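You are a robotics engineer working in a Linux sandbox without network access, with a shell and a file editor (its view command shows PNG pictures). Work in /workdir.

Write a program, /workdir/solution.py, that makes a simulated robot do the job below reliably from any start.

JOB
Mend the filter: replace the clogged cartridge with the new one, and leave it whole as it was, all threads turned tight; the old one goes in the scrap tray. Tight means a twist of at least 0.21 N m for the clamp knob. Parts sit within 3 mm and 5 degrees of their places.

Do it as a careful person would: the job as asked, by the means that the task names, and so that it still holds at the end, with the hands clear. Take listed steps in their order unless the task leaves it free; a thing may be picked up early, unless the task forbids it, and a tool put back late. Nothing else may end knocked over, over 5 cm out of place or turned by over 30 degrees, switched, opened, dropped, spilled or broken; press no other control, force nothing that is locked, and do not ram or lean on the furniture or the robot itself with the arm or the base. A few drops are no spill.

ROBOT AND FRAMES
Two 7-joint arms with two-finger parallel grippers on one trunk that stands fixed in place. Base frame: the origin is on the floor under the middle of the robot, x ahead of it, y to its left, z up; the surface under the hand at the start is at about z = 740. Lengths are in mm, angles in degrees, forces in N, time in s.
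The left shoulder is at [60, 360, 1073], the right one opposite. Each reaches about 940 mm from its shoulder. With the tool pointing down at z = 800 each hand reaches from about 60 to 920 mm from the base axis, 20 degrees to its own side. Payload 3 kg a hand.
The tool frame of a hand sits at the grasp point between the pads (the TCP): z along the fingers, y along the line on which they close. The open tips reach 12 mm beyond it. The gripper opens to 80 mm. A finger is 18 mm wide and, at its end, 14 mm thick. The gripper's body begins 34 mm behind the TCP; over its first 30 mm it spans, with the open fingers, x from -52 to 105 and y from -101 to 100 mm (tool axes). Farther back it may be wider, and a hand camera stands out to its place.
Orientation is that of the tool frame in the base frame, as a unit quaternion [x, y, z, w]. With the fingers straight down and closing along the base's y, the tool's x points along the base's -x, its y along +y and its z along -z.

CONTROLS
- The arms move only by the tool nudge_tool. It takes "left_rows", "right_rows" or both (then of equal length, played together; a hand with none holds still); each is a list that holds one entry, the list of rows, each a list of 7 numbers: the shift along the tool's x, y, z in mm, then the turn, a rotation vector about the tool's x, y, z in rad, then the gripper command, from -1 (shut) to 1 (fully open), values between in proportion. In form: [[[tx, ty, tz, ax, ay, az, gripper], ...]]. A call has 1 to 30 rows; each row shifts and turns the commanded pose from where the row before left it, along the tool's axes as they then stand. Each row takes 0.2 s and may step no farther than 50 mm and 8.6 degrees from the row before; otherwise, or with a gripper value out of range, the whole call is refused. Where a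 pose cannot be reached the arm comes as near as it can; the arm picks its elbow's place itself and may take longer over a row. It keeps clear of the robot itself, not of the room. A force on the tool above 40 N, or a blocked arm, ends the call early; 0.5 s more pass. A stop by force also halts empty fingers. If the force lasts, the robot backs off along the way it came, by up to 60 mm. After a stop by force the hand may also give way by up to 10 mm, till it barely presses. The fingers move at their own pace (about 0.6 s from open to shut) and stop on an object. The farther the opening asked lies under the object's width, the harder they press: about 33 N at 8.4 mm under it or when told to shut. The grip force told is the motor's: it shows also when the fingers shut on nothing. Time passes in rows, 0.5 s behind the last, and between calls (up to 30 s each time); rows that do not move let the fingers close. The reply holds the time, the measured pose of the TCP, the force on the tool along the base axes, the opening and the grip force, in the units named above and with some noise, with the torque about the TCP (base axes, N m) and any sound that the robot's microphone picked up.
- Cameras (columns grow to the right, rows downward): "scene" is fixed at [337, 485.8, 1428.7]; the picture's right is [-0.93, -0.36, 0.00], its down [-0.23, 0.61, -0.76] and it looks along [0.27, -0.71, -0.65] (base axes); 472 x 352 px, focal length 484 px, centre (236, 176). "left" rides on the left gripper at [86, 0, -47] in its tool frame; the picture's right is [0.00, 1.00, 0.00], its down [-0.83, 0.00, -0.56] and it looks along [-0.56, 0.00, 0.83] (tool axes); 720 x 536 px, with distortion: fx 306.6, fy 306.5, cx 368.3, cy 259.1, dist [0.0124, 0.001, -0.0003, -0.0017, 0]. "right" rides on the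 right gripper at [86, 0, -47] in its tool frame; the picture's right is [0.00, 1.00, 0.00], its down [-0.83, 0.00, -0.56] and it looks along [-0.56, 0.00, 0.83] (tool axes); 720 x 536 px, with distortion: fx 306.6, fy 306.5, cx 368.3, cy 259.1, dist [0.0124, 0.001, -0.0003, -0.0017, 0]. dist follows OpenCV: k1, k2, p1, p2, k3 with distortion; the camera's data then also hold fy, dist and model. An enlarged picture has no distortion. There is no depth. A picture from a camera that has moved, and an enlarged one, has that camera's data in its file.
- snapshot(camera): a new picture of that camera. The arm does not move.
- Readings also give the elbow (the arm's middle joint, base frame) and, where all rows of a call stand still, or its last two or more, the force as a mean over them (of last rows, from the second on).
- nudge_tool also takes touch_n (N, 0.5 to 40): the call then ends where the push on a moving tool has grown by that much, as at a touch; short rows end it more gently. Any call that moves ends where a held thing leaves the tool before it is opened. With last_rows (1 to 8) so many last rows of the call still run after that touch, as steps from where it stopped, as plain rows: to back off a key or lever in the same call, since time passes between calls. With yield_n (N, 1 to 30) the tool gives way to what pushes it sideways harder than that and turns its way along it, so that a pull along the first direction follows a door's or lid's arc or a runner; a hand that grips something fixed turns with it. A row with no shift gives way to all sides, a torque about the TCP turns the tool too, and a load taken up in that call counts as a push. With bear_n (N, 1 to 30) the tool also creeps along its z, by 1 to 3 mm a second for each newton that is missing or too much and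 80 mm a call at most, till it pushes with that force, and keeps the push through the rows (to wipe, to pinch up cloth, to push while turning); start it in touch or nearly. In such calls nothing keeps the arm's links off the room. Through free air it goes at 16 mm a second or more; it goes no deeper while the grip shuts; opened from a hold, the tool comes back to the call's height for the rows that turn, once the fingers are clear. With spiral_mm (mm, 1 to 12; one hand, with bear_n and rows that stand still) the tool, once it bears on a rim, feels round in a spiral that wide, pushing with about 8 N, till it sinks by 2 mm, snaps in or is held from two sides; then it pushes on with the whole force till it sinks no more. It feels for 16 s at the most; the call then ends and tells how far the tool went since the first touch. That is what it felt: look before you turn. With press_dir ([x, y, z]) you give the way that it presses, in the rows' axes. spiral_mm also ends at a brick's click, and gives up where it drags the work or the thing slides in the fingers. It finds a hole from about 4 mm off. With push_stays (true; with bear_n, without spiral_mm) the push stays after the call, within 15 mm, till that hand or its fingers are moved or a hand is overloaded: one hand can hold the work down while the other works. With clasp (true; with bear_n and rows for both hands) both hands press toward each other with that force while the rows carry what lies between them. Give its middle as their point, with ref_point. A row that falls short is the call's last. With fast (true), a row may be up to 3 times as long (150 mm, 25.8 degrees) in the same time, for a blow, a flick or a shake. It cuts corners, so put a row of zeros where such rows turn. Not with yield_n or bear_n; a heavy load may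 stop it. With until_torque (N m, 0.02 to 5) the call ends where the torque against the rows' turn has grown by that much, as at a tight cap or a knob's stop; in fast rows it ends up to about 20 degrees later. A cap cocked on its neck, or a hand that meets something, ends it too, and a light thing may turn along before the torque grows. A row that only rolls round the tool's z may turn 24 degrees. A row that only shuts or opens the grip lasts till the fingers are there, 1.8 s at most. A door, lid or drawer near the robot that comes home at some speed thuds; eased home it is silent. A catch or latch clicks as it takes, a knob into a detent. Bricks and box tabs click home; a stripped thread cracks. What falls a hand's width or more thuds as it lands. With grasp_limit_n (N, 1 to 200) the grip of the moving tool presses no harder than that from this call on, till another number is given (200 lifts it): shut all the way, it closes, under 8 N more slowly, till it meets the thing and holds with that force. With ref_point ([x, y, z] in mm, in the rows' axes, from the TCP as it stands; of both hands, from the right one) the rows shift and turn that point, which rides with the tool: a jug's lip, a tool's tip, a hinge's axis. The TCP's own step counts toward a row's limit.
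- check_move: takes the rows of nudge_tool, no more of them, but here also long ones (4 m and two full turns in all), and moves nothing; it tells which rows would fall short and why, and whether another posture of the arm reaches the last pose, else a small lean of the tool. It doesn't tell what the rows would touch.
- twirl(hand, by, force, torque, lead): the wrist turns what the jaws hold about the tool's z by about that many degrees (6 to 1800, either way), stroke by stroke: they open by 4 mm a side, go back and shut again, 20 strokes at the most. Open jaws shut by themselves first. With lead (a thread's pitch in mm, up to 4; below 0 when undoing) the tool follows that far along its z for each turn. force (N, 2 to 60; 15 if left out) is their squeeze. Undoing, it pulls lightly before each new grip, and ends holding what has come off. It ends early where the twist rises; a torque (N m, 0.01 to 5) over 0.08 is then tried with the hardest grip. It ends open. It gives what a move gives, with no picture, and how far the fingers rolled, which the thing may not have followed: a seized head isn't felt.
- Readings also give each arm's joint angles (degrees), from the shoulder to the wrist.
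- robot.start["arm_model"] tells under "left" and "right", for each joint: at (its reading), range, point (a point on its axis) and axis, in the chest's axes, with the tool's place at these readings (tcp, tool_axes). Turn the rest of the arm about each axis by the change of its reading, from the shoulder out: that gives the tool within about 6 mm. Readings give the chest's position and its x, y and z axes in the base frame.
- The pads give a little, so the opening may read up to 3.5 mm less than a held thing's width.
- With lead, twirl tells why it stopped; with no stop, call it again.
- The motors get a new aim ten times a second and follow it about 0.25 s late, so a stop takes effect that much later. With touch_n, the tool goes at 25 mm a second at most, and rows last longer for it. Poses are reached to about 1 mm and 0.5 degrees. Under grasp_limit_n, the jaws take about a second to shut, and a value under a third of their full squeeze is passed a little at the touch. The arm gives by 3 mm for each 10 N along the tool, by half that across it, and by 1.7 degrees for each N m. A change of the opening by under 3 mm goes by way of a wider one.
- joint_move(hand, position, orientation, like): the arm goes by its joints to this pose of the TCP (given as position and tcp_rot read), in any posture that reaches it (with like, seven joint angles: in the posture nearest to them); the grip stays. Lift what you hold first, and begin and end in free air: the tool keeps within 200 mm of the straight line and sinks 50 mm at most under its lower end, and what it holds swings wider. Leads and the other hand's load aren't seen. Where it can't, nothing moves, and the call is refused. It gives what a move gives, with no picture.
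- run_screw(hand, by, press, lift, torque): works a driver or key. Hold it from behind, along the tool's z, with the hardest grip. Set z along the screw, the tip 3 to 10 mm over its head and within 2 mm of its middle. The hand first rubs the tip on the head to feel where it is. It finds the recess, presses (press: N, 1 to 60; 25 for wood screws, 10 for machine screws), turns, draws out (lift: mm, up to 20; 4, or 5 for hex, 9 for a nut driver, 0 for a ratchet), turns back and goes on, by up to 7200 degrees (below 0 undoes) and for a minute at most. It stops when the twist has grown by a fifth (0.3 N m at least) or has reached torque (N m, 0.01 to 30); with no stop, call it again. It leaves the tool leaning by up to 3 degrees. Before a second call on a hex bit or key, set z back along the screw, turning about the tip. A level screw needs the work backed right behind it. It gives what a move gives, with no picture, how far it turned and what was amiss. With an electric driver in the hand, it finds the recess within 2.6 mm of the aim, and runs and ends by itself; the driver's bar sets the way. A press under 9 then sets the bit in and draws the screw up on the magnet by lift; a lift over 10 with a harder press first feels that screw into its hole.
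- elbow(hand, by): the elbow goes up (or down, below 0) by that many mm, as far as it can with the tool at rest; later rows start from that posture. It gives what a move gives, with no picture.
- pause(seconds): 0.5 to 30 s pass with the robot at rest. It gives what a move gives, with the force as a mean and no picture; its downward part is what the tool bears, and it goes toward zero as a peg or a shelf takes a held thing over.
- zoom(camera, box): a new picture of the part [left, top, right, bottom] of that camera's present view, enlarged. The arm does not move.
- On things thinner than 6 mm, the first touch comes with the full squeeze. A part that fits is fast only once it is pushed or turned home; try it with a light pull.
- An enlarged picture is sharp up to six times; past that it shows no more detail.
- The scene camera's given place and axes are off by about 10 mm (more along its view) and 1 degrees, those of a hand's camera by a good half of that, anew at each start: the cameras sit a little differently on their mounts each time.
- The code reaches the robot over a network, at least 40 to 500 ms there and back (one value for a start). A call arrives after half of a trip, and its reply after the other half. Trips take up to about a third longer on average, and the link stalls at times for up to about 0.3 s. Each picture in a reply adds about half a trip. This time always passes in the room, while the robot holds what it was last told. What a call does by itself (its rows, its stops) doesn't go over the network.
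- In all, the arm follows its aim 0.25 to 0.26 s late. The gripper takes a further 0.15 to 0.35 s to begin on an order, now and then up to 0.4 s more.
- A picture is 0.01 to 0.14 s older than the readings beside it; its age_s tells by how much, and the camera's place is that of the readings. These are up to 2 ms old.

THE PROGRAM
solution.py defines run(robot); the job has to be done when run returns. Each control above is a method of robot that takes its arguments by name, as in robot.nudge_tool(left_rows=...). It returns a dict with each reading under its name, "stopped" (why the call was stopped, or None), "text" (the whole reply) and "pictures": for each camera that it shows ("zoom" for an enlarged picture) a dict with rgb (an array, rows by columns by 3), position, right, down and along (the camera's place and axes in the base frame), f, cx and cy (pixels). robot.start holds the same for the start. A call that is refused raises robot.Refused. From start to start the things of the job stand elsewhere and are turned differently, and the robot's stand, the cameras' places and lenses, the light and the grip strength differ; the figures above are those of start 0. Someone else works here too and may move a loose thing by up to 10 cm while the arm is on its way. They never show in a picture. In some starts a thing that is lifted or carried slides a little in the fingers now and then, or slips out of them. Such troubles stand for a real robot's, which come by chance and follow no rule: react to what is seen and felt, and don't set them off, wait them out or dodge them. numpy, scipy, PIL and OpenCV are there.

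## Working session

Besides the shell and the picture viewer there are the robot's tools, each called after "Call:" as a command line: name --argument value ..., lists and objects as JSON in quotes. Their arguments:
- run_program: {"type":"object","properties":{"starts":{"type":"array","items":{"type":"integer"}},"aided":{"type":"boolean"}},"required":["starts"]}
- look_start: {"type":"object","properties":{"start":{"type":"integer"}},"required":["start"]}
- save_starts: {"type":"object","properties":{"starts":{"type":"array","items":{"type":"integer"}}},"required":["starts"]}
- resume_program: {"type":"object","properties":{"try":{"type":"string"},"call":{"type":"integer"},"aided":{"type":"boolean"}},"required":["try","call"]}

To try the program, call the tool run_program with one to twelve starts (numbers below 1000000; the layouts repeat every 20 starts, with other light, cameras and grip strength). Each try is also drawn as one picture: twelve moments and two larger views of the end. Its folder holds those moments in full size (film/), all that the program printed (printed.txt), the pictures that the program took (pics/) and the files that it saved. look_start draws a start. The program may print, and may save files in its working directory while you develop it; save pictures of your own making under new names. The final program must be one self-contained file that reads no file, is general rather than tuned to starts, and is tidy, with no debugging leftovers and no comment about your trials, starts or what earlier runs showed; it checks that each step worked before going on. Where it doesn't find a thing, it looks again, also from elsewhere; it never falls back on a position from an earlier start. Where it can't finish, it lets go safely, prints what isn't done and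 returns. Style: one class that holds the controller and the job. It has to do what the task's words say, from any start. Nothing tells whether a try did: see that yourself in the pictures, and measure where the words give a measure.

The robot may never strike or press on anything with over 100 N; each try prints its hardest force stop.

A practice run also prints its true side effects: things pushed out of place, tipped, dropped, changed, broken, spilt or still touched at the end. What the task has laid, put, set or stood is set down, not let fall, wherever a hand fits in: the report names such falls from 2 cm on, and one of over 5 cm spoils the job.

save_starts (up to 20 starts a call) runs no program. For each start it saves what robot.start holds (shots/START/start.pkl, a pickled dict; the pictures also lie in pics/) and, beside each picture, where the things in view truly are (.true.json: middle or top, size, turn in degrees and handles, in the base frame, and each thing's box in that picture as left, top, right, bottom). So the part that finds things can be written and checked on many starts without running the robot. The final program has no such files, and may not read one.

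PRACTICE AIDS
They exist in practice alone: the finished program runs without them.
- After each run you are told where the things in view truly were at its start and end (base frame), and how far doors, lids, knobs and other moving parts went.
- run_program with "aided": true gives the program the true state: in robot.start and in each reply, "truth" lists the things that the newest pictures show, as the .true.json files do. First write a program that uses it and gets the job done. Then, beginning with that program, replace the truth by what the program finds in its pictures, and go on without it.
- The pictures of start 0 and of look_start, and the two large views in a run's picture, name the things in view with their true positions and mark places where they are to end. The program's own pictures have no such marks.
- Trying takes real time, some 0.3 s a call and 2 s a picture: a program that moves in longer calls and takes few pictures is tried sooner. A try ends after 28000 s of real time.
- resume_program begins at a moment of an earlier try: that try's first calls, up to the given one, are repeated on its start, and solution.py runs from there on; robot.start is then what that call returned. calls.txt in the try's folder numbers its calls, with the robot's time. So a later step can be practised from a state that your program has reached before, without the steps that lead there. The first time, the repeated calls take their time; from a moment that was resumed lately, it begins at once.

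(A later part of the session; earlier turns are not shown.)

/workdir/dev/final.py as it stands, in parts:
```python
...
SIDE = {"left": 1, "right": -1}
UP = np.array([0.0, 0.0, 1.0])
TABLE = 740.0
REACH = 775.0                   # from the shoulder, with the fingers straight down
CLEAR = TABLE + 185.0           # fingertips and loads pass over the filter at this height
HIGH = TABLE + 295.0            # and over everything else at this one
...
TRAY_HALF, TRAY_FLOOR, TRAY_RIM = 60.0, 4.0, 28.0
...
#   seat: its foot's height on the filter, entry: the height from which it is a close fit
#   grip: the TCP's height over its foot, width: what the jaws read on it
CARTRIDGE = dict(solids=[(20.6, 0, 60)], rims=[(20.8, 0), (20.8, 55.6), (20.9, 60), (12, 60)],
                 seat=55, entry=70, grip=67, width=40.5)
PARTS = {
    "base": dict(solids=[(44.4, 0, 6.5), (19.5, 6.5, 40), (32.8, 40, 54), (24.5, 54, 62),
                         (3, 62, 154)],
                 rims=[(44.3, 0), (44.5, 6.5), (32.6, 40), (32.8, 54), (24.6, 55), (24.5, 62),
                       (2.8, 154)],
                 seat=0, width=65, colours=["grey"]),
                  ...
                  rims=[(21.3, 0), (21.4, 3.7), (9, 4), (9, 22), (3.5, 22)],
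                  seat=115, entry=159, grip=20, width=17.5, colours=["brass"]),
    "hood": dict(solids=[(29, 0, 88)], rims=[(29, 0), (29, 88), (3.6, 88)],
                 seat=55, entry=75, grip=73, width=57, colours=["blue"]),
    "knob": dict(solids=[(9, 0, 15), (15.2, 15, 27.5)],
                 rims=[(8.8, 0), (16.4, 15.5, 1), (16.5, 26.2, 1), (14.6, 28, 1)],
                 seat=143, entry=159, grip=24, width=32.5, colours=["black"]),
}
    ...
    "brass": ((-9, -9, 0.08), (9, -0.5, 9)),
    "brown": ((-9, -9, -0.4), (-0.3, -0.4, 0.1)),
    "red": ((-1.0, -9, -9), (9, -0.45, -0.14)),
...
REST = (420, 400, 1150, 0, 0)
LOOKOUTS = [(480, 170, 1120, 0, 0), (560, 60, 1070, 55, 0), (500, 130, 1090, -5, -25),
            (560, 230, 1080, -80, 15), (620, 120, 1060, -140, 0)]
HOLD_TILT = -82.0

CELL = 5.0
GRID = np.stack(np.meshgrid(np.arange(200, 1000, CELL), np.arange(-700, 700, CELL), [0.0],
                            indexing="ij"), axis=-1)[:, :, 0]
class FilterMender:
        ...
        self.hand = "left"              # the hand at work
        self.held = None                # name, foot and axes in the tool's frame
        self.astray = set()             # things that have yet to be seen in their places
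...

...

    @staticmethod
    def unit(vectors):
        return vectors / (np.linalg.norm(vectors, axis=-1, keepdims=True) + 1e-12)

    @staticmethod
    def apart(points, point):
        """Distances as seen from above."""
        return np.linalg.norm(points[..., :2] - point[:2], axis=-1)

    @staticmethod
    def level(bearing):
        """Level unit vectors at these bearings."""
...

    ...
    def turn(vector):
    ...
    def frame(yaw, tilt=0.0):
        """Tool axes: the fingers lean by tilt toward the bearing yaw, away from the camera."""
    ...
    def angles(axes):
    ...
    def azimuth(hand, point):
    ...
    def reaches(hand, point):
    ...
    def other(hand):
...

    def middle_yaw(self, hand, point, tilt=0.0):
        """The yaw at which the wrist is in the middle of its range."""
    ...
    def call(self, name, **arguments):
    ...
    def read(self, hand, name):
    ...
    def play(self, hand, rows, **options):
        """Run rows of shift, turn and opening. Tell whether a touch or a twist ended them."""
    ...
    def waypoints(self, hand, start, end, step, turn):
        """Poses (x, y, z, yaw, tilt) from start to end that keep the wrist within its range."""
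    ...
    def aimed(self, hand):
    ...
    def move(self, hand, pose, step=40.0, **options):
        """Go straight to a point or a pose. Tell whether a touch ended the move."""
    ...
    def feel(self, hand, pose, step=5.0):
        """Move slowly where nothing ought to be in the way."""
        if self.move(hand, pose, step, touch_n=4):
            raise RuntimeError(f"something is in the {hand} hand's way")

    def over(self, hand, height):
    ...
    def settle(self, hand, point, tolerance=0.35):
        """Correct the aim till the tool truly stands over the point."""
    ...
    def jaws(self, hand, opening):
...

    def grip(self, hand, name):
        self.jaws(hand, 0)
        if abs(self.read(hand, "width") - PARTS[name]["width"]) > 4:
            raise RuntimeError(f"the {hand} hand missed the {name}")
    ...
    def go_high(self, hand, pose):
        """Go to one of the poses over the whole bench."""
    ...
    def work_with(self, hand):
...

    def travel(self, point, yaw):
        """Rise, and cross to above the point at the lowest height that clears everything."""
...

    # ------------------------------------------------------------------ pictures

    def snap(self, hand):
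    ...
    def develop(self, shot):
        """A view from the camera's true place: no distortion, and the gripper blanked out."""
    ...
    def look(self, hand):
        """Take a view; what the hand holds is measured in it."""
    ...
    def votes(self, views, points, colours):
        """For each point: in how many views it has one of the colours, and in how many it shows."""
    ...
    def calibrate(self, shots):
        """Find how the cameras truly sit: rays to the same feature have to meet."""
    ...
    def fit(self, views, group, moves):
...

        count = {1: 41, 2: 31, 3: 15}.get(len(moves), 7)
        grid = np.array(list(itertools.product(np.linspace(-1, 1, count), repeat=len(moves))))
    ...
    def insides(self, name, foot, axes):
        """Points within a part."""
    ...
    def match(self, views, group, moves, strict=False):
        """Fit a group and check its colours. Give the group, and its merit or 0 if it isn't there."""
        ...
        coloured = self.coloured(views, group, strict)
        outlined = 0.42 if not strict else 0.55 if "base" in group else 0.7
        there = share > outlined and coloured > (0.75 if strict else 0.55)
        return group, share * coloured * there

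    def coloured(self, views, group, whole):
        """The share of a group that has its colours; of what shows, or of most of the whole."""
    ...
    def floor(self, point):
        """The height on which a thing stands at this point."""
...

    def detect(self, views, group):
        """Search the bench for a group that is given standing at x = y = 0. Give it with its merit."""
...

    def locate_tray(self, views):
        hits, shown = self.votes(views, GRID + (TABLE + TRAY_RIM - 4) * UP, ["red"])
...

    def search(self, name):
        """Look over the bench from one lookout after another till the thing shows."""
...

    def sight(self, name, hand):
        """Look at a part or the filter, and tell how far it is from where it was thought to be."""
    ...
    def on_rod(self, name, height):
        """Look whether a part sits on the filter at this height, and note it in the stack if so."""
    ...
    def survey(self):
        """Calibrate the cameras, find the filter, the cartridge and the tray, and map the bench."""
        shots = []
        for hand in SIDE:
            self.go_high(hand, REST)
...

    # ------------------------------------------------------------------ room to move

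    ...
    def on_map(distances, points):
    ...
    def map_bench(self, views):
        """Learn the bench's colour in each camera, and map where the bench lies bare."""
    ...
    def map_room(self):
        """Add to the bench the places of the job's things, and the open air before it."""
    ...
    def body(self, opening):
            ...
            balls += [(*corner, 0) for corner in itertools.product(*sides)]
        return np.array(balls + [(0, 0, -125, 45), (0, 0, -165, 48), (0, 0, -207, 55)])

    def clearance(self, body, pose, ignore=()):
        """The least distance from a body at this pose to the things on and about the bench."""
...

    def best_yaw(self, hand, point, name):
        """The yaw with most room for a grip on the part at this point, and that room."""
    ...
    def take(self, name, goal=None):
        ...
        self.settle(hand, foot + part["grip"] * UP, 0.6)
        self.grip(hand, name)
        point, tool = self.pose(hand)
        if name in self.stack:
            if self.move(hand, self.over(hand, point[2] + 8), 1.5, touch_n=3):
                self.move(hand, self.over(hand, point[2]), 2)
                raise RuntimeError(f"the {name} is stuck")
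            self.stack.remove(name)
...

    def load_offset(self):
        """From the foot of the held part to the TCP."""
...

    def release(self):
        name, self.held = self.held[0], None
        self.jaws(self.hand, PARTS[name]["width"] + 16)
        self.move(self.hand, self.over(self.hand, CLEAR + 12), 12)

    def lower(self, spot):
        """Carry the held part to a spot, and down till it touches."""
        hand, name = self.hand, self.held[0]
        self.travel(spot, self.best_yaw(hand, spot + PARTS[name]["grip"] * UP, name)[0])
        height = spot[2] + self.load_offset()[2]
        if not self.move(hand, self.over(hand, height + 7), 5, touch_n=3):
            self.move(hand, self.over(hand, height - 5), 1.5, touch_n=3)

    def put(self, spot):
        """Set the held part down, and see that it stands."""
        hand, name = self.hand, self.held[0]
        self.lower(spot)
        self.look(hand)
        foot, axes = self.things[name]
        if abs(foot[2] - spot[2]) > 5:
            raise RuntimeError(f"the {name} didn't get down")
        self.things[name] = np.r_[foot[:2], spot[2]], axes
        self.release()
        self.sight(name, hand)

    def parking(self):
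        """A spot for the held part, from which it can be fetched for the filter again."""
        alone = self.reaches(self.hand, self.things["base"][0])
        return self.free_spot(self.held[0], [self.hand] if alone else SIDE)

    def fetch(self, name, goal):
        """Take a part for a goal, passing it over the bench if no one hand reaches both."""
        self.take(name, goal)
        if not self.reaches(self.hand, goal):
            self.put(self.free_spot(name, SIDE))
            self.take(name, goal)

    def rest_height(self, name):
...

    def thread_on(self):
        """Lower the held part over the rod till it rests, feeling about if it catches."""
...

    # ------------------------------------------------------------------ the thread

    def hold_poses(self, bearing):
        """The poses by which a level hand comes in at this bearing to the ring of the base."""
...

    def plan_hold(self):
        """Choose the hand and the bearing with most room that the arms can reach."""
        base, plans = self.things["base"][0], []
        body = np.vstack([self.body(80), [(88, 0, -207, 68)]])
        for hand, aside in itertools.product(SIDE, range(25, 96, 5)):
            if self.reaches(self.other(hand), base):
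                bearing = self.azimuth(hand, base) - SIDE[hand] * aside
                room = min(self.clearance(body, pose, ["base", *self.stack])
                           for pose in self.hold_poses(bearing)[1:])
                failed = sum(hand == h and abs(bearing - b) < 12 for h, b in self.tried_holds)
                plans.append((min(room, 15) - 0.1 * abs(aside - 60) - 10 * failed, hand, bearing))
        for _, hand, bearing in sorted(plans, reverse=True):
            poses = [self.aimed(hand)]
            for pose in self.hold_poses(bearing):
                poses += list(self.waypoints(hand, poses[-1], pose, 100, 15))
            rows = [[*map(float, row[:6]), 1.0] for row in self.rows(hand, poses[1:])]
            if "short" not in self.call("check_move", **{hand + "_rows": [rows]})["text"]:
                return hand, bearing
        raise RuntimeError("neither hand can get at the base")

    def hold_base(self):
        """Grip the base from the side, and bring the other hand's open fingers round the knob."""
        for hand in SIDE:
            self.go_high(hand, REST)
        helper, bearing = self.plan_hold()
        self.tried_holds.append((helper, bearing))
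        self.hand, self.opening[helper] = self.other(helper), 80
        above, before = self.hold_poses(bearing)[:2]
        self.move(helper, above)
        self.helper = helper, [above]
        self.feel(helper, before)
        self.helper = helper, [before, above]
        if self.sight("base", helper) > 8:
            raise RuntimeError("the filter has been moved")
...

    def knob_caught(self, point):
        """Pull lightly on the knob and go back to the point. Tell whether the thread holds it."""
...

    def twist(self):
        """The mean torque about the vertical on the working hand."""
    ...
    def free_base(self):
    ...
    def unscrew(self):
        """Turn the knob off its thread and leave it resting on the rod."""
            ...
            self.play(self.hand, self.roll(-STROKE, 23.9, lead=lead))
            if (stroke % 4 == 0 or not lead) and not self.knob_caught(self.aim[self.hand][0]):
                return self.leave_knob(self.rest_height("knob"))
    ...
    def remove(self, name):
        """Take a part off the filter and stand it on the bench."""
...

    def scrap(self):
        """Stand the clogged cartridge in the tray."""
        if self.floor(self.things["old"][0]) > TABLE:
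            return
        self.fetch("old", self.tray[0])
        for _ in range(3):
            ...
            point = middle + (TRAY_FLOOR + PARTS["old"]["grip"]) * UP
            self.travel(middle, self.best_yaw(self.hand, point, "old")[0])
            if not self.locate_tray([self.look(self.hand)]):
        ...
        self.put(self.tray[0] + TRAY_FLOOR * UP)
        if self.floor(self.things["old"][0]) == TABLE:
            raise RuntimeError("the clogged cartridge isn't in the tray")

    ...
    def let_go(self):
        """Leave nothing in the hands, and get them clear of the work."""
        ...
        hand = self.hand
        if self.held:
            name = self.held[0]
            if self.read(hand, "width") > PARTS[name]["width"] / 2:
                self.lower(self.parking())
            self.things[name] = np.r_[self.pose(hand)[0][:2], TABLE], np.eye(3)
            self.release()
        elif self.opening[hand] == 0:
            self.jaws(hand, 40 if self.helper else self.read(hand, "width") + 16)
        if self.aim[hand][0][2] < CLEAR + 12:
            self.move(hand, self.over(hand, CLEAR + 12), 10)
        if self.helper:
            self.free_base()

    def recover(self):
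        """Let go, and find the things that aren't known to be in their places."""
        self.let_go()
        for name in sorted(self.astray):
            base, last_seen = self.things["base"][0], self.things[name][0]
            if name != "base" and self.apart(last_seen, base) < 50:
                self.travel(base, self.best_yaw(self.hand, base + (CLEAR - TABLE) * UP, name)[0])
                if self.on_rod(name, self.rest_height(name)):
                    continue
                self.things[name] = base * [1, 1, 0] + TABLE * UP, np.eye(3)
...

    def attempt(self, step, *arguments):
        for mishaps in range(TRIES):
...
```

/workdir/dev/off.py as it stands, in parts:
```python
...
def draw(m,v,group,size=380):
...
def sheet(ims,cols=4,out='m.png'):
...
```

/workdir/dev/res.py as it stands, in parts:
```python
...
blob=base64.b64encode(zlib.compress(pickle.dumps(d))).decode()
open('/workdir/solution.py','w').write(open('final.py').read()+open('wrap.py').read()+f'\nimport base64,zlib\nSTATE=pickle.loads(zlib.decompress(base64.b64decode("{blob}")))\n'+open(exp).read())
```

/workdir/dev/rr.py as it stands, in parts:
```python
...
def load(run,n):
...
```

```bash
cd /workdir/dev && cp final.py final_v1.py && python3 - <<'E'
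s=open('final.py').read()
def rep(a,b,n=1):
    global s
    assert s.count(a)==n,(a,s.count(a))
    s=s.replace(a,b)
def between(a,b,new):
    global s
    i=s.index(a); j=s.index(b,i)
    s=s[:i]+new+s[j:]
rep('REACH = 775.0                   # from the shoulder, with the fingers straight down','REACH = 770.0                   # from the shoulder to the wrist, seen from above')
rep('''#   grip: the TCP's height over its foot, width: what the jaws read on it
''','''#   grip: the TCP's height over its foot, width: what the jaws read on it
#   lies: the tilts at which it can come to lie, holds: (height, width) of grips on it then
''')
rep('''seat=55, entry=70, grip=67, width=40.5)''','''seat=55, entry=70, grip=67, width=40.5,
                 lies=[90], holds=[(42, 40), (30, 40), (18, 40), (54, 40), (6, 40)])''')
rep('''seat=115, entry=159, grip=20, width=17.5, colours=["brass"]),''','''seat=115, entry=159, grip=20, width=17.5, colours=["brass"],
                  lies=[125, 180], holds=[(2, 43)]),''')
rep('''seat=55, entry=75, grip=73, width=57, colours=["blue"]),''','''seat=55, entry=75, grip=73, width=57, colours=["blue"],
                 lies=[90], holds=[(74, 57), (44, 57), (14, 57), (82, 57), (6, 57)]),''')
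rep('''seat=143, entry=159, grip=24, width=32.5, colours=["black"]),''','''seat=143, entry=159, grip=24, width=32.5, colours=["black"],
                 lies=[64, 90, 180], holds=[(21, 32.5)]),''')
rep('"brown": ((-9, -9, -0.4), (-0.3, -0.4, 0.1)),','"brown": ((-9, -9, -0.4), (-0.3, -0.4, 0.25)),')
rep('''HOLD_TILT = -82.0
''','''HOLD_TILT = -82.0               # of the hand that holds the base
TILTS = (-50.0, 30.0)           # as far as a hand can lean just over the bench
''')
rep('''    def middle_yaw(self''','''    @staticmethod
    def upright(axes):
        return axes[2, 2] > 0.9

    @staticmethod
    def sag(name, axes):
        """How far a part that is turned like this reaches down from its foot."""
        return max(radius * np.hypot(*axes[:2, 2]) - height * axes[2, 2]
                   for radius, height, *_ in PARTS[name]["rims"])

    def middle_yaw(self''')
rep('''        if self.move(hand, pose, step, touch_n=4):
''','''        touched = self.move(hand, pose, step, touch_n=4)
        if touched and np.linalg.norm(self.pose(hand)[0] - pose[:3]) > 2.5:
''')
between('''    def travel(self''','''    # ------------------------------------------------------------------ pictures''','''    def travel(self, point, yaw, tilt=0.0):
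        """Rise, and cross to above the point at the lowest height that clears everything."""
        hand, step = self.hand, 20 if self.held else 40
        start, body = self.aimed(hand), self.body(self.read(hand, "width"))
        lowest = CLEAR + max(12, np.linalg.norm(self.held[1]) if self.held else 0)
        lowest += max(abs(tilt), abs(start[4])) / 3
        for height in np.arange(max(lowest, start[2]), 1250, 20):
            way = self.waypoints(hand, [*start[:2], height, *start[3:]],
                                 [*point[:2], height, yaw, tilt], 30, 20)
            if all(self.clearance(body, pose) > 8 for pose in way[:-1]):
                break
        if height > start[2] + 1:
            self.move(hand, self.over(hand, height), step)
        self.move(hand, [*point[:2], height, yaw, tilt], step)
        if height > lowest + 1:
            self.move(hand, self.over(hand, lowest), step)

''')
rep('''count = {1: 41, 2: 31, 3: 15}.get(len(moves), 7)''','''count = {1: 41, 2: 31, 3: 15, 6: 5}.get(len(moves), 7)''')
rep('''        outlined = 0.42 if not strict else 0.55 if "base" in group else 0.7
        there = share > outlined and coloured > (0.75 if strict else 0.55)
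        return group, share * coloured * there
''','''        if strict:
            there = share > (0.55 if "base" in group else 0.68) and coloured > 0.75
        else:
            there = share > (0.42 if coloured > 0.55 else 0.7)
        return group, share * (0.5 + coloured) * there
''')
between('''    def detect(self''','''    def locate_tray(''','''    def blobs(self, views, group):
        """Where a group that is given at x = y = 0 would have its colours: (score, group) each."""
        names = ["hood"] if "hood" in group else group
        inside = np.vstack([self.insides(name, *group[name]) for name in names])
        colours = {colour for name in names for colour in PARTS[name]["colours"]}
        radius = 1.3 * self.apart(inside, UP).max() + 15
        around = radius * self.level(np.arange(0, 360, 30)) + TABLE * UP
        if self.room is None:
            open_cells = self.bench > -70
        else:
            last_seen = self.things[next(iter(group))][0]
            open_cells = (self.bench > 5) & (self.apart(GRID, last_seen) < 400)
        for name, (foot, _) in self.things.items():
            if name not in group and name not in self.astray and foot[2] < TABLE + 50:
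                open_cells &= self.apart(GRID, foot) > 25
        score = np.zeros(open_cells.shape)
        for points, hues, weight in ((inside, colours, 1.0), (around, ["bench", "red"], 0.5)):
            hits, shown = self.votes(views, GRID[open_cells][:, None] + points, hues)
            score[open_cells] += weight * hits.sum(1) / (shown.sum(1) + len(points) / 2)
        score = ndimage.gaussian_filter(score, 0.7)
        peaks = (score == ndimage.maximum_filter(score, 7)) & (score > 0.45)
        return [(value, {name: (foot + cell + (self.floor(cell) - TABLE) * UP, axes)
                         for name, (foot, axes) in group.items()})
                for value, cell in zip(score[peaks], GRID[peaks])]

    def group(self, name):
        """A part, or the whole filter if the part is on it."""
        names = ["base", *self.stack] if name == "base" or name in self.stack else [name]
        return {each: self.things[each] for each in names}

    def note(self, name, fits):
        """Keep the best of these fits. Tell whether it shows the part at all."""
        group, merit = max(fits, key=lambda fit: fit[1], default=(None, 0))
        if merit:
            self.things.update(group)
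            self.astray.discard(name)
        return merit > 0

    def detect(self, name, views):
        """Search the views for a part that stands, or for the filter. Tell whether it shows."""
        group = self.group(name)
        shift = TABLE * UP - next(iter(group.values()))[0]
        blobs = self.blobs(views, {each: (foot + shift, np.eye(3))
                                   for each, (foot, _) in group.items()})
        return self.note(name, [self.match(views, group, self.moves((14, 14, 0)), strict=True)
                                for _, group in sorted(blobs, key=lambda blob: -blob[0])[:6]])

    def detect_fallen(self, name, views):
        """Search the views for a part that may stand, lie, lean or hang on the rod."""
        part, blobs = PARTS[name], []
        for tilt in (0, *part["lies"]):
            for bearing in range(0, 360, 30) if tilt % 180 else [0]:
                axes = self.turn(tilt * self.level(bearing))
                foot = (TABLE + self.sag(name, axes)) * UP
                foot -= axes[:, 2] * [1, 1, 0] * part["solids"][-1][2] / 2
                blobs += self.blobs(views, {name: (foot, axes)})
        guesses = [self.fit(views, group, self.moves((12, 12, 0), (0, 0, 20)))
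                   for _, group in sorted(blobs, key=lambda blob: -blob[0])[:30]]
        for height in np.arange(part["seat"], 160, 12):
            group = {name: (self.things["base"][0] + height * UP, np.eye(3))}
            if self.coloured(views, group, True) > 0.5:
                guesses.append(self.fit(views, group, self.moves((14, 14, 7), (14, 14, 0))))
        fits = [self.match(views, group, self.moves((4, 4, 4), (12, 12, 0), group[name][1]), True)
                for group, _ in sorted(guesses, key=lambda guess: -guess[1])[:6]]
        if not self.note(name, fits):
            return False
        foot, axes = self.things[name]
        if axes[2, 2] > 0.99 and abs(foot[2] - self.floor(foot)) < 4:
            self.things[name] = np.r_[foot[:2], self.floor(foot)], np.eye(3)
        return True

    def locate(self, name, views):
        """Find a part in the views, where it was or else round there. Tell whether it shows."""
        standing = self.upright(self.things[name][1])
        moves = self.moves((10, 10, 0), (0, 0, 0 if standing else 15))
        return (self.note(name, [self.match(views, self.group(name), moves)])
                or standing and self.detect(name, views))

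''')
between('''    def search(self''','''    def sight(self''','''    def lookouts(self, hand):
        self.work_with(hand)
        for lookout in LOOKOUTS:
            self.go_high(hand, lookout)
            yield self.snap(hand)

    def search(self, name):
        """Look over the bench with one hand, and if need be with the other, for a thing."""
        for hand in (self.hand, self.other(self.hand)):
            views = [self.develop(shot) for shot in self.lookouts(hand)]
            for some in (views, views[:2], views[2:4], views[3:]):
                if (self.locate_tray(some) if name == "tray" else
                        self.detect(name, some) if name == "base" else
                        self.detect_fallen(name, some)):
                    return
        raise RuntimeError(f"the {name} is nowhere to be seen")

''')
between('''        shots = []
        for hand in SIDE:''','''    # ------------------------------------------------------------------ room to move''','''        self.go_high("left", REST)
        shots = [shot for hand in SIDE for shot in self.lookouts(hand)]
        self.calibrate(shots)
        views = [self.develop(shot) for shot in shots]
        self.map_bench(views)
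        self.stack, self.things = ["old", "plate", "hood", "knob"], {}
        for names in (["base", *self.stack], ["new"]):
            self.things.update({name: (PARTS[name]["seat"] * UP, np.eye(3)) for name in names})
            subsets = (views, views[5:], views[:5], *([view] for view in views))
            if not any(self.detect(names[0], some) for some in subsets):
                raise RuntimeError(f"the {names[0]} is nowhere to be seen")
        if not self.locate_tray(views):
            self.search("tray")
        self.map_room()

''')
between('''    def best_yaw(self''','''    def load_offset(self''','''    def within_reach(self, hand, pose):
        return self.reaches(hand, pose[:3] - 207 * self.frame(*pose[3:])[:, 2])

    def best_yaw(self, point, name, tilt=0.0):
        """The yaw with most room for a grip on the part at this point, and that room."""
        body, ignore = self.body(PARTS[name]["width"] + 18), [name]
        if self.on_filter(point):
            ignore += ["base", *self.stack]
        middle = self.middle_yaw(self.hand, point)
        poses = [np.r_[point, middle + aside, tilt] for aside in range(-135, 136, 15)]
        rooms = [(pose[3], self.clearance(body, pose, ignore) - 50 * (
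            not self.within_reach(self.hand, pose))) for pose in poses]
        return max(rooms, key=lambda room: min(room[1], 30) - 0.03 * abs(room[0]))

    def free_spot(self, name, hands, tilt=0.0, keep_off=()):
        """A roomy place near the filter that these hands reach, clear of the discs to keep off."""
        base, cells = self.things["base"][0], GRID[::3, ::3].reshape(-1, 3)
        room = np.minimum(self.on_map(self.bench, cells),
                          np.abs((cells - self.tray[0]) @ self.tray[1])[:, :2].max(1) - TRAY_HALF)
        discs = [(foot + height * axes[:, 2], radius)
                 for each, (foot, axes) in self.things.items() if each != name
                 for radius, *heights in PARTS[each]["solids"] for height in heights]
        for middle, radius in (*discs, *keep_off):
            room = np.minimum(room, self.apart(cells, middle) - radius)
        room -= max(solid[0] for solid in PARTS[name]["solids"])
        merit = np.minimum(room, 90 if tilt else 60) - 0.12 * self.apart(cells, base)
        usable = (room > 20) & np.all([self.reaches(hand, cells.T + [[15], [0], [0]])
                                       for hand in hands], axis=0)
        if not usable.any():
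            raise RuntimeError(f"there is no room to put the {name} down")
        order = np.argsort(-merit[usable])[:100:2]
        spots, height = cells[usable][order] + TABLE * UP, 20 if tilt else PARTS[name]["grip"]
        gaps = [self.best_yaw(spot + height * UP, name, tilt)[1] for spot in spots]
        return spots[np.argmax(merit[usable][order] + 2 * np.minimum(gaps, 25))]

    # ------------------------------------------------------------------ moving parts

    def on_filter(self, point):
        return self.apart(point, self.things["base"][0]) < 28

    def approach(self, name, goal=None):
        """Bring a hand over a part and look at it; if possible one that also reaches the goal."""
        for _ in range(5):
            foot, axes = self.things[name]
            hand = max(SIDE, key=lambda hand: (
                self.reaches(hand, foot), goal is None or self.reaches(hand, goal),
                hand == self.hand))
            self.work_with(hand)
            self.opening[hand] = min(80, PARTS[name]["width"] + 18)
            point = foot + PARTS[name]["grip"] * axes[:, 2]
            self.travel(point, self.best_yaw(point, name)[0])
            if self.sight(name, hand) < 12:
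                return
        raise RuntimeError(f"the {name} doesn't stand still")

    def hold(self, name):
        """Note that the part is in the fingers."""
        (point, tool), (foot, axes) = self.pose(self.hand), self.things[name]
        self.held = name, tool.T @ (foot - point), tool.T @ axes
        self.astray.add(name)

    def take(self, name, goal=None):
        """Pick a part up from above."""
        self.stand_up(name)
        self.approach(name, goal)
        hand, part, (foot, axes) = self.hand, PARTS[name], self.things[name]
        point = foot + part["grip"] * axes[:, 2]
        self.move(hand, np.r_[point[:2], self.aim[hand][0][2]])
        self.feel(hand, point)
        fit = self.match([self.look(hand)], {name: (foot, axes)}, self.moves((5, 5, 0)))
        if not self.note(name, [fit]):
            raise RuntimeError(f"the {name} isn't between the fingers")
        self.settle(hand, self.things[name][0] + part["grip"] * axes[:, 2], 0.7)
        self.grip(hand, name, part["width"])
        self.hold(name)
        if name in self.stack:
            height = self.pose(hand)[0][2]
            if self.move(hand, self.over(hand, height + 8), 1.5, touch_n=3):
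                self.held = None
                self.astray.discard(name)
                self.move(hand, self.over(hand, height), 2)
                raise RuntimeError(f"the {name} is stuck")
            self.stack.remove(name)
        self.move(hand, self.over(hand, CLEAR + part["grip"]), 12)
        self.look(hand)

    def fallen_grips(self, name):
        """Grips on a part that lies: room, whether the wrist can then raise it, pose and width."""
        part, (foot, axes) = PARTS[name], self.things[name]
        length, ends = part["solids"][-1][2], [(foot, axes)]
        holds = [(aside, *hold) for aside in (0, 180) for hold in part["holds"]]
        if axes[2, 2] < -0.95:
            holds = [(aside, *part["holds"][0]) for aside in range(0, 360, 30)]
        if name in ("old", "new"):
            # A cartridge is the same at both ends, and short enough to be gripped by them.
            ends.append((foot + length * axes[:, 2], axes * [1, -1, -1]))
            holds += [(aside, length / 2, length) for aside in (90, 270)]
        for (foot, axes), (aside, height, width) in itertools.product(ends, holds):
            point, yaw = foot + height * axes[:, 2], np.degrees(np.arctan2(*axes[1::-1, 2])) + aside
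            point[2] = max(point[2] + 8 * (width == length), self.floor(point) + 18)
            for tilt in (TILTS[0], -25, 0):
                pose = np.r_[point, yaw, tilt]
                raised = self.frame(yaw, TILTS[1]) @ self.frame(yaw, tilt).T @ axes[:, 2]
                raises = height == part["holds"][0][0] and raised[2] > min(0.98, axes[2, 2] + 0.8)
                if self.within_reach(self.hand, pose):
                    room = self.clearance(self.body(min(80, width + 16)), pose)
                    yield room, raises and tilt == TILTS[0], pose, width, (foot, axes)

    def stand_up(self, name):
        """Raise a part that lies with the wrist, after moving it to where there is room for that."""
        for _ in range(7):
            if self.upright(self.things[name][1]):
                return
            self.approach(name)
            room, raises, pose, width, self.things[name] = max(
                self.fallen_grips(name),
                key=lambda grip: min(grip[0], 6) + 4 * grip[1] + grip[2][4] / 50)
            neighbours = [each for each, (foot, axes) in self.things.items()
                          if each != name and self.upright(axes) and foot[2] == TABLE
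                          and not self.on_filter(foot) and self.apart(foot, pose) < 130]
            if room < 2 and neighbours:
                self.take(min(neighbours, key=lambda each: self.apart(self.things[each][0], pose)))
                self.put(self.parking([(pose, 120)]))
                continue
            self.opening[self.hand] = min(80, width + 16)
            self.travel(pose, *pose[3:])
            self.feel(self.hand, pose)
            self.grip(self.hand, name, width)
            self.hold(name)
            self.turn_over(raises)
            self.search(name)
        raise RuntimeError(f"the {name} can't be stood up")

    def turn_over(self, raises):
        """Set a fallen part down again: raised, or else lying as it is best raised next time."""
        hand, (name, _, axes) = self.hand, self.held
        tool, tilt = self.pose(hand)[1], self.aimed(hand)[4]
        if raises:
            tilt = min(TILTS[1], tilt + np.degrees(np.arccos((tool @ axes)[2, 2])))
            spot = self.free_spot(name, [hand], tilt)
            yaw = self.best_yaw(spot + 20 * UP, name, tilt)[0]
        else:
            spot = self.free_spot(name, [hand], TILTS[0])
            yaw = self.best_yaw(spot + 20 * UP, name, TILTS[0])[0]
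            yaw += self.aimed(hand)[3] - np.degrees(np.arctan2(*(tool @ axes)[1::-1, 2]))
        self.lower(spot, yaw, tilt)
        self.release()

''')
between('''    def release(self''','''    def fetch(self''','''    def release(self):
        """Open the fingers and rise. The part is thought to stay where it is."""
        hand, (name, foot, axes), self.held = self.hand, self.held, None
        point, tool = self.pose(hand)
        self.things[name] = point + tool @ foot, tool @ axes
        self.jaws(hand, self.read(hand, "width") + 16)
        self.move(hand, self.over(hand, max(CLEAR + 12, point[2])), 12)

    def lower(self, spot, yaw=None, tilt=0.0):
        """Carry the held part to a spot, and down till it touches."""
        hand, (name, _, axes) = self.hand, self.held
        if yaw is None:
            yaw = self.best_yaw(spot + PARTS[name]["grip"] * UP, name)[0]
        self.travel(spot, yaw, tilt)
        height = spot[2] + self.load_offset()[2] + self.sag(name, self.pose(hand)[1] @ axes)
        if not self.move(hand, self.over(hand, height + 7), 5, touch_n=3):
            self.move(hand, self.over(hand, height - 5), 1.5, touch_n=3)

    def put(self, spot):
        """Set the held part down, and see that it stands."""
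        name = self.held[0]
        self.lower(spot)
        self.look(self.hand)
        if abs(self.things[name][0][2] - spot[2]) > 5:
            raise RuntimeError(f"the {name} didn't get down")
        self.release()
        foot, axes = self.things[name]
        self.things[name] = np.r_[foot[:2], spot[2]], self.turn(self.angles(-axes)[0] * UP)
        self.sight(name, self.hand)

    def parking(self, keep_off=()):
        """A spot for the held part, from which it can be fetched for the filter again."""
        alone = self.reaches(self.hand, self.things["base"][0])
        return self.free_spot(self.held[0], [self.hand] if alone else SIDE, keep_off=keep_off)

''')
between('''    def thread_on(self''','''    # ------------------------------------------------------------------ the thread''','''    def over_filter(self, name):
        base = self.things["base"][0]
        self.travel(base, self.best_yaw(base + (CLEAR - TABLE) * UP, name)[0])

    def thread_on(self):
        """Lower the held part over the rod till it rests. If it catches, feel round for the hole."""
        hand, name = self.hand, self.held[0]
        for _ in range(4):
            self.over_filter(name)
            if self.sight("base", hand) < 12:
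                break
        entry = self.things["base"][0] + PARTS[name]["entry"] * UP + self.load_offset()
        self.settle(hand, np.r_[entry[:2], self.pose(hand)[0][2]], 1.0)
        for _ in range(3):
            self.feel(hand, self.over(hand, entry[2]))
            if self.sight("base", hand) > 5:
                raise RuntimeError("the filter has been moved")
            foot = self.things["base"][0] + self.load_offset()
            entry, seat = foot + PARTS[name]["entry"] * UP, foot[2] + self.rest_height(name)
            self.settle(hand, entry, 0.5)
            for radius in (1.5, 2.0, 2.5, 0):
                self.move(hand, self.over(hand, seat - 4), 1.5, touch_n=3)
                if self.pose(hand)[0][2] < seat + 2.5:
                    return
                if radius:
                    time = np.linspace(0, 1, 25)[:, None]
                    circles = radius * np.minimum(1, 3 * np.minimum(time, 1 - time))
                    steps = np.diff(circles * self.level(1080 * time[:, 0]), axis=0)
                    self.play(hand, np.pad(steps, ((0, 0), (0, 4))), bear_n=2)
        raise RuntimeError(f"the {name} doesn't go onto the rod")

''')
between('''    def plan_hold(self''','''        self.tried_holds.append(''','''    def plan_hold(self):
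        """Choose the hand and the bearing with most room that the arms can reach, and tell
        whether the new cartridge has to make way."""
        base, plans = self.things["base"][0], []
        body = np.vstack([self.body(80), [(88, 0, -207, 68)]])
        for hand, aside, moved in itertools.product(SIDE, range(25, 91, 5), ([], ["new"])):
            if self.reaches(self.other(hand), base):
                bearing = self.azimuth(hand, base) - SIDE[hand] * aside
                room = min(self.clearance(body, pose, ["base", *self.stack, *moved])
                           for pose in self.hold_poses(bearing)[1:])
                failed = sum(hand == h and abs(bearing - b) < 12 for h, b in self.tried_holds)
                merit = min(room, 15) - 0.05 * abs(aside - 55) - 10 * failed - 10 * len(moved)
                plans.append((merit, hand, bearing, bool(moved)))
        for _, hand, bearing, moved in sorted(plans, reverse=True):
            poses, way = [self.aimed(hand)], self.hold_poses(bearing)
            for pose in (*way, 2 * way[-1] - way[-2]):
                poses += list(self.waypoints(hand, poses[-1], pose, 100, 15))
            rows = [[*map(float, row[:6]), 1.0] for row in self.rows(hand, poses[1:])]
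            if "short" not in self.call("check_move", **{hand + "_rows": [rows]})["text"]:
                return hand, bearing, moved
        raise RuntimeError("neither hand can get at the base")

    def hold_base(self):
        """Grip the base from the side, with the other hand out of the way."""
        for hand in SIDE:
            self.go_high(hand, REST)
        helper, bearing, make_way = self.plan_hold()
        if make_way:
            self.take("new")
            self.put(self.parking([(self.things["base"][0] - back * self.level(bearing), radius)
                                   for back, radius in ((80, 110), (150, 110), (230, 70))]))
            self.go_high(self.hand, REST)
''')
rep('''    def grip(self, hand, name):
        self.jaws(hand, 0)
        if abs(self.read(hand, "width") - PARTS[name]["width"]) > 4:''','''    def grip(self, hand, name, width=None):
        self.jaws(hand, 0)
        if abs(self.read(hand, "width") - (width or PARTS[name]["width"])) > 4:''')
rep('''self.grip(hand, name, part["width"])''','''self.grip(hand, name)''')
rep('''        if name in self.stack:
            if name == "knob":
                self.unscrew()
''','''        if self.on_filter(self.things[name][0]):
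            if name == "knob" and name in self.stack:
                self.unscrew()
''')
rep('''self.best_yaw(self.hand, point, "old")[0])''','''self.best_yaw(point, "old")[0])''')
between('''        if self.held:
            name = self.held[0]
            if self.read(hand, "width") >''','''    def attempt(''','''        if self.held:
            if self.read(hand, "width") > PARTS[self.held[0]]["width"] / 2:
                self.lower(self.parking())
            self.release()
        elif self.opening[hand] == 0:
            self.jaws(hand, 40 if self.helper else self.read(hand, "width") + 16)
        if self.aim[hand][0][2] < CLEAR + 12:
            self.move(hand, self.over(hand, CLEAR + 12), 10)
        if self.helper:
            self.free_base()

    def recover(self):
        """Let go, and find the things that aren't known to be in their places."""
        self.let_go()
        for name in sorted(self.astray):
            if name != "base" and self.on_filter(self.things[name][0]):
                self.over_filter(name)
                if self.on_rod(name, self.rest_height(name)):
                    continue
            self.search(name)

''')
open('final.py','w').write(s)
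E
sed -n '/def on_rod/,/def survey/p' final.py; sed -n '/def hold_base/,/def reach_knob/p' final.py
```

```text
    def on_rod(self, name, height):
        """Look whether a part sits on the filter at this height, and note it in the stack if so."""
        view = self.look(self.hand)
        stack, self.stack = self.stack, [each for each in self.stack if each != name]
        self.things[name] = self.things["base"][0] + height * UP, np.eye(3)
        self.locate("base", [view])
        place = self.things["base"][0] + height * UP
        group, merit = self.match([view], {name: (place, np.eye(3))}, self.moves((3, 3, 4)))
        there = merit > 0 and np.abs(group[name][0] - place).max() < 2.5
        if there:
            self.things[name] = np.r_[group[name][0][:2], place[2]], group[name][1]
            self.astray.discard(name)
        self.stack = [*self.stack, name] if there else stack
        return there

    def measure_load(self, view):
        """Measure where the held part sits in the fingers, in which it may have slid."""
        name, foot, axes = self.held
        point, tool = self.pose(self.hand)
        group = {name: (point + tool @ foot, tool @ axes)}
        group, _ = self.fit([view], group, self.moves((0, 0, 28)))
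        group, merit = self.match([view], group, self.moves((4, 3, 5), axes=tool))
        if not merit:
            raise RuntimeError(f"the {name} doesn't sit in the fingers as it should")
        self.things.update(group)
        self.held = name, tool.T @ (group[name][0] - point), tool.T @ group[name][1]

    def survey(self):
    def hold_base(self):
        """Grip the base from the side, with the other hand out of the way."""
        for hand in SIDE:
            self.go_high(hand, REST)
        helper, bearing, make_way = self.plan_hold()
        if make_way:
            self.take("new")
            self.put(self.parking([(self.things["base"][0] - back * self.level(bearing), radius)
                                   for back, radius in ((80, 110), (150, 110), (230, 70))]))
            self.go_high(self.hand, REST)
        self.tried_holds.append((helper, bearing))
        self.hand, self.opening[helper] = self.other(helper), 80
        above, before = self.hold_poses(bearing)[:2]
        self.move(helper, above)
        self.helper = helper, [above]
        self.feel(helper, before)
        self.helper = helper, [before, above]
        if self.sight("base", helper) > 8:
            raise RuntimeError("the filter has been moved")
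        near, ring = self.hold_poses(bearing)[2:]
        self.feel(helper, near)
        self.feel(helper, ring, 3)
        self.settle(helper, ring[:3], 0.6)
        self.grip(helper, "base")
        self.tried_holds.pop()

    def reach_knob(self, way):
```

```bash
cd /workdir/dev && python3 - <<'E'
s=open('final.py').read()
def rep(a,b,n=1):
    global s
    assert s.count(a)==n,(a,s.count(a))
    s=s.replace(a,b)
def between(a,b,new):
    global s
    i=s.index(a); j=s.index(b,i)
    s=s[:i]+new+s[j:]
rep('''        foot, axes = self.things[name]
        self.things[name] = np.r_[foot[:2], spot[2]], self.turn(self.angles(-axes)[0] * UP)
''','''        self.things[name] = np.r_[self.things[name][0][:2], spot[2]], np.eye(3)
''')
between('''        self.hold(name)
        if name in self.stack:''','''        self.move(hand, self.over(hand, CLEAR + part["grip"]), 12)''','''        height = self.pose(hand)[0][2]
        if name in self.stack and self.move(hand, self.over(hand, height + 4), 1, touch_n=3):
            self.move(hand, self.over(hand, height), 2)
            raise RuntimeError(f"the {name} is stuck")
        self.things[name] = self.things[name][0] + (self.pose(hand)[0][2] - height) * UP, axes
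        self.hold(name)
''')
rep('''        self.astray.add(name)

    def take(''','''        self.stack = [each for each in self.stack if each != name]
        self.astray.add(name)

    def take(''')
rep('''        self.things[name] = self.things[name][0] + (self.pose(hand)[0][2] - height) * UP, axes
        self.hold(name)
''','''        self.hold(name, gripped)
''')
rep('''        height = self.pose(hand)[0][2]
        if name in self.stack and self.move(hand, self.over(hand, height + 4), 1, touch_n=3):
            self.move(hand, self.over(hand, height), 2)
            raise''','''        gripped = self.pose(hand)
        if name in self.stack and self.caught(gripped[0]):
            raise''')
rep('''    def hold(self, name):
        """Note that the part is in the fingers."""
        (point, tool), (foot, axes) = self.pose(self.hand), self.things[name]
''','''    def caught(self, point):
        """Pull lightly on the gripped part, and go back to the point. Tell whether it is fast."""
        caught = self.move(self.hand, self.over(self.hand, point[2] + 4), 1, touch_n=3)
        self.move(self.hand, point, 2)
        return caught

    def hold(self, name):
        """Note that the part is in the fingers."""
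        (point, tool), (foot, axes) = self.pose(self.hand), self.things[name]
''')
rep('''        gripped = self.pose(hand)
        if name in self.stack and self.caught(gripped[0]):
''','''        if name == "knob" and name in self.stack and self.caught(self.aim[hand][0]):
''')
rep('''        self.hold(name, gripped)
        self.move(hand, self.over(hand, CLEAR + part["grip"]), 12)
''','''        self.hold(name)
        self.move(hand, self.over(hand, self.aim[hand][0][2] + 12), 2)
        self.move(hand, self.over(hand, CLEAR + part["grip"]), 12)
''')
between('''    def knob_caught(''','''    def twist(''','')
rep('self.knob_caught(','self.caught(',2)
rep('''        radius = 1.3 * self.apart(inside, UP).max() + 15
        around = radius * self.level(np.arange(0, 360, 30)) + TABLE * UP
''','''        radius = max(self.apart(self.insides(name, *group[name]), UP).max() for name in group)
        around = (1.3 * radius + 15) * self.level(np.arange(0, 360, 30)) + TABLE * UP
''')
rep('''        self.go_high("left", REST)
        shots =''','''        shots =''')
rep('''                if self.within_reach(self.hand, pose):
                    room = self.clearance(self.body(min(80, width + 16)), pose)
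                    yield room, raises and tilt == TILTS[0], pose, width, (foot, axes)
''','''                room = self.room_at(self.body(min(80, width + 16)), pose)
                yield room, raises and tilt == TILTS[0], pose, width, (foot, axes)
''')
rep('''    def within_reach(self, hand, pose):
        return self.reaches(hand, pose[:3] - 207 * self.frame(*pose[3:])[:, 2])
''','''    def room_at(self, body, pose, ignore=()):
        """The working hand's clearance at this pose; far below zero if the arm is too short."""
        wrist = pose[:3] - WRIST * self.frame(*pose[3:])[:, 2]
        return self.clearance(body, pose, ignore) - 100 * (not self.reaches(self.hand, wrist))
''')
rep('''        poses = [np.r_[point, middle + aside, tilt] for aside in range(-135, 136, 15)]
        rooms = [(pose[3], self.clearance(body, pose, ignore) - 50 * (
            not self.within_reach(self.hand, pose))) for pose in poses]
''','''        rooms = [(yaw, self.room_at(body, np.r_[point, yaw, tilt], ignore))
                 for yaw in middle + np.arange(-135, 136, 15)]
''')
rep('''CLEAR = TABLE''','''WRIST = 207.0                   # behind the TCP
CLEAR = TABLE''')
rep('(0, 0, -207, 55)','(0, 0, -WRIST, 55)'); rep('(88, 0, -207, 68)','(88, 0, -WRIST, 68)')
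rep('''        if self.floor(self.things["old"][0]) > TABLE:
            return
''','''        if self.scrapped():
            return
''')
rep('''        if self.floor(self.things["old"][0]) == TABLE:
''','''        if not self.scrapped():
''')
rep('''    def scrap(self):''','''    def scrapped(self):
        foot, axes = self.things["old"]
        ends = np.array([foot, foot + PARTS["old"]["solids"][0][2] * axes[:, 2]])
        return np.abs((ends - self.tray[0]) @ self.tray[1])[:, :2].max() < TRAY_HALF - 5

    def scrap(self):''')
open('final.py','w').write(s)
E
cat > off7.py <<'E'
from rr import *
run,name=sys.argv[1:3]; ns=[int(a) for a in sys.argv[3:]]
m,v,r=load(run,ns[0]); views=[load(run,n)[1] for n in ns]
t=time.time(); print(m.detect_fallen(name,views),time.time()-t); foot,axes=m.things[name]; print(foot+axes[:,2]*PARTS[name]['solids'][-1][2]/2,axes[:,2].round(2).tolist(),{k:r['T'][name][k] for k in('centre','tilt')})
print(m.match(views,{name:m.things[name]},m.moves((1,1,0)),True)[1])
sheet([draw(m,v,{name:m.things[name]}) for v in views],5)
if not m.upright(axes):
  for g in sorted(m.fallen_grips(name),key=lambda g:-(min(g[0],6)+4*g[1]+g[2][4]/50))[:5]: print(g[:4])
  for tilt in TILTS: sp=m.free_spot(name,[m.hand],tilt); print(sp,m.best_yaw(sp+20*UP,name,tilt))
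E
python3 off7.py 018_start8 new 205 207 209 211 213
```

```text
True 6.282311916351318
[631.  221.6 760.4] [0.91, 0.42, -0.02] {'centre': [631.0, 221.0, 761.0], 'tilt': 90}
1.234170305676856
(np.float64(-1.9590625078024004), False, array([652.7, 231.7, 759.9,  24.9, -25. ]), 40)
(np.float64(-1.9590625078024004), False, array([652.7, 231.7, 759.9,  24.9, -25. ]), 40)
(np.float64(-4.511616790876776), False, array([609.2, 211.5, 760.9, 204.9, -50. ]), 40)
(np.float64(-4.511616790876776), False, array([ 609.2,  211.5,  760.9, -155.1,  -50. ]), 40)
(np.float64(-5.589396591207688), False, array([631. , 221.6, 768.4, 114.9,   0. ]), 60)
[530.  80. 740.] (np.float64(-135.78414652632645), np.float64(43.48888882761609))
[530.  80. 740.] (np.float64(14.215853473673548), np.float64(39.755008018021805))
```

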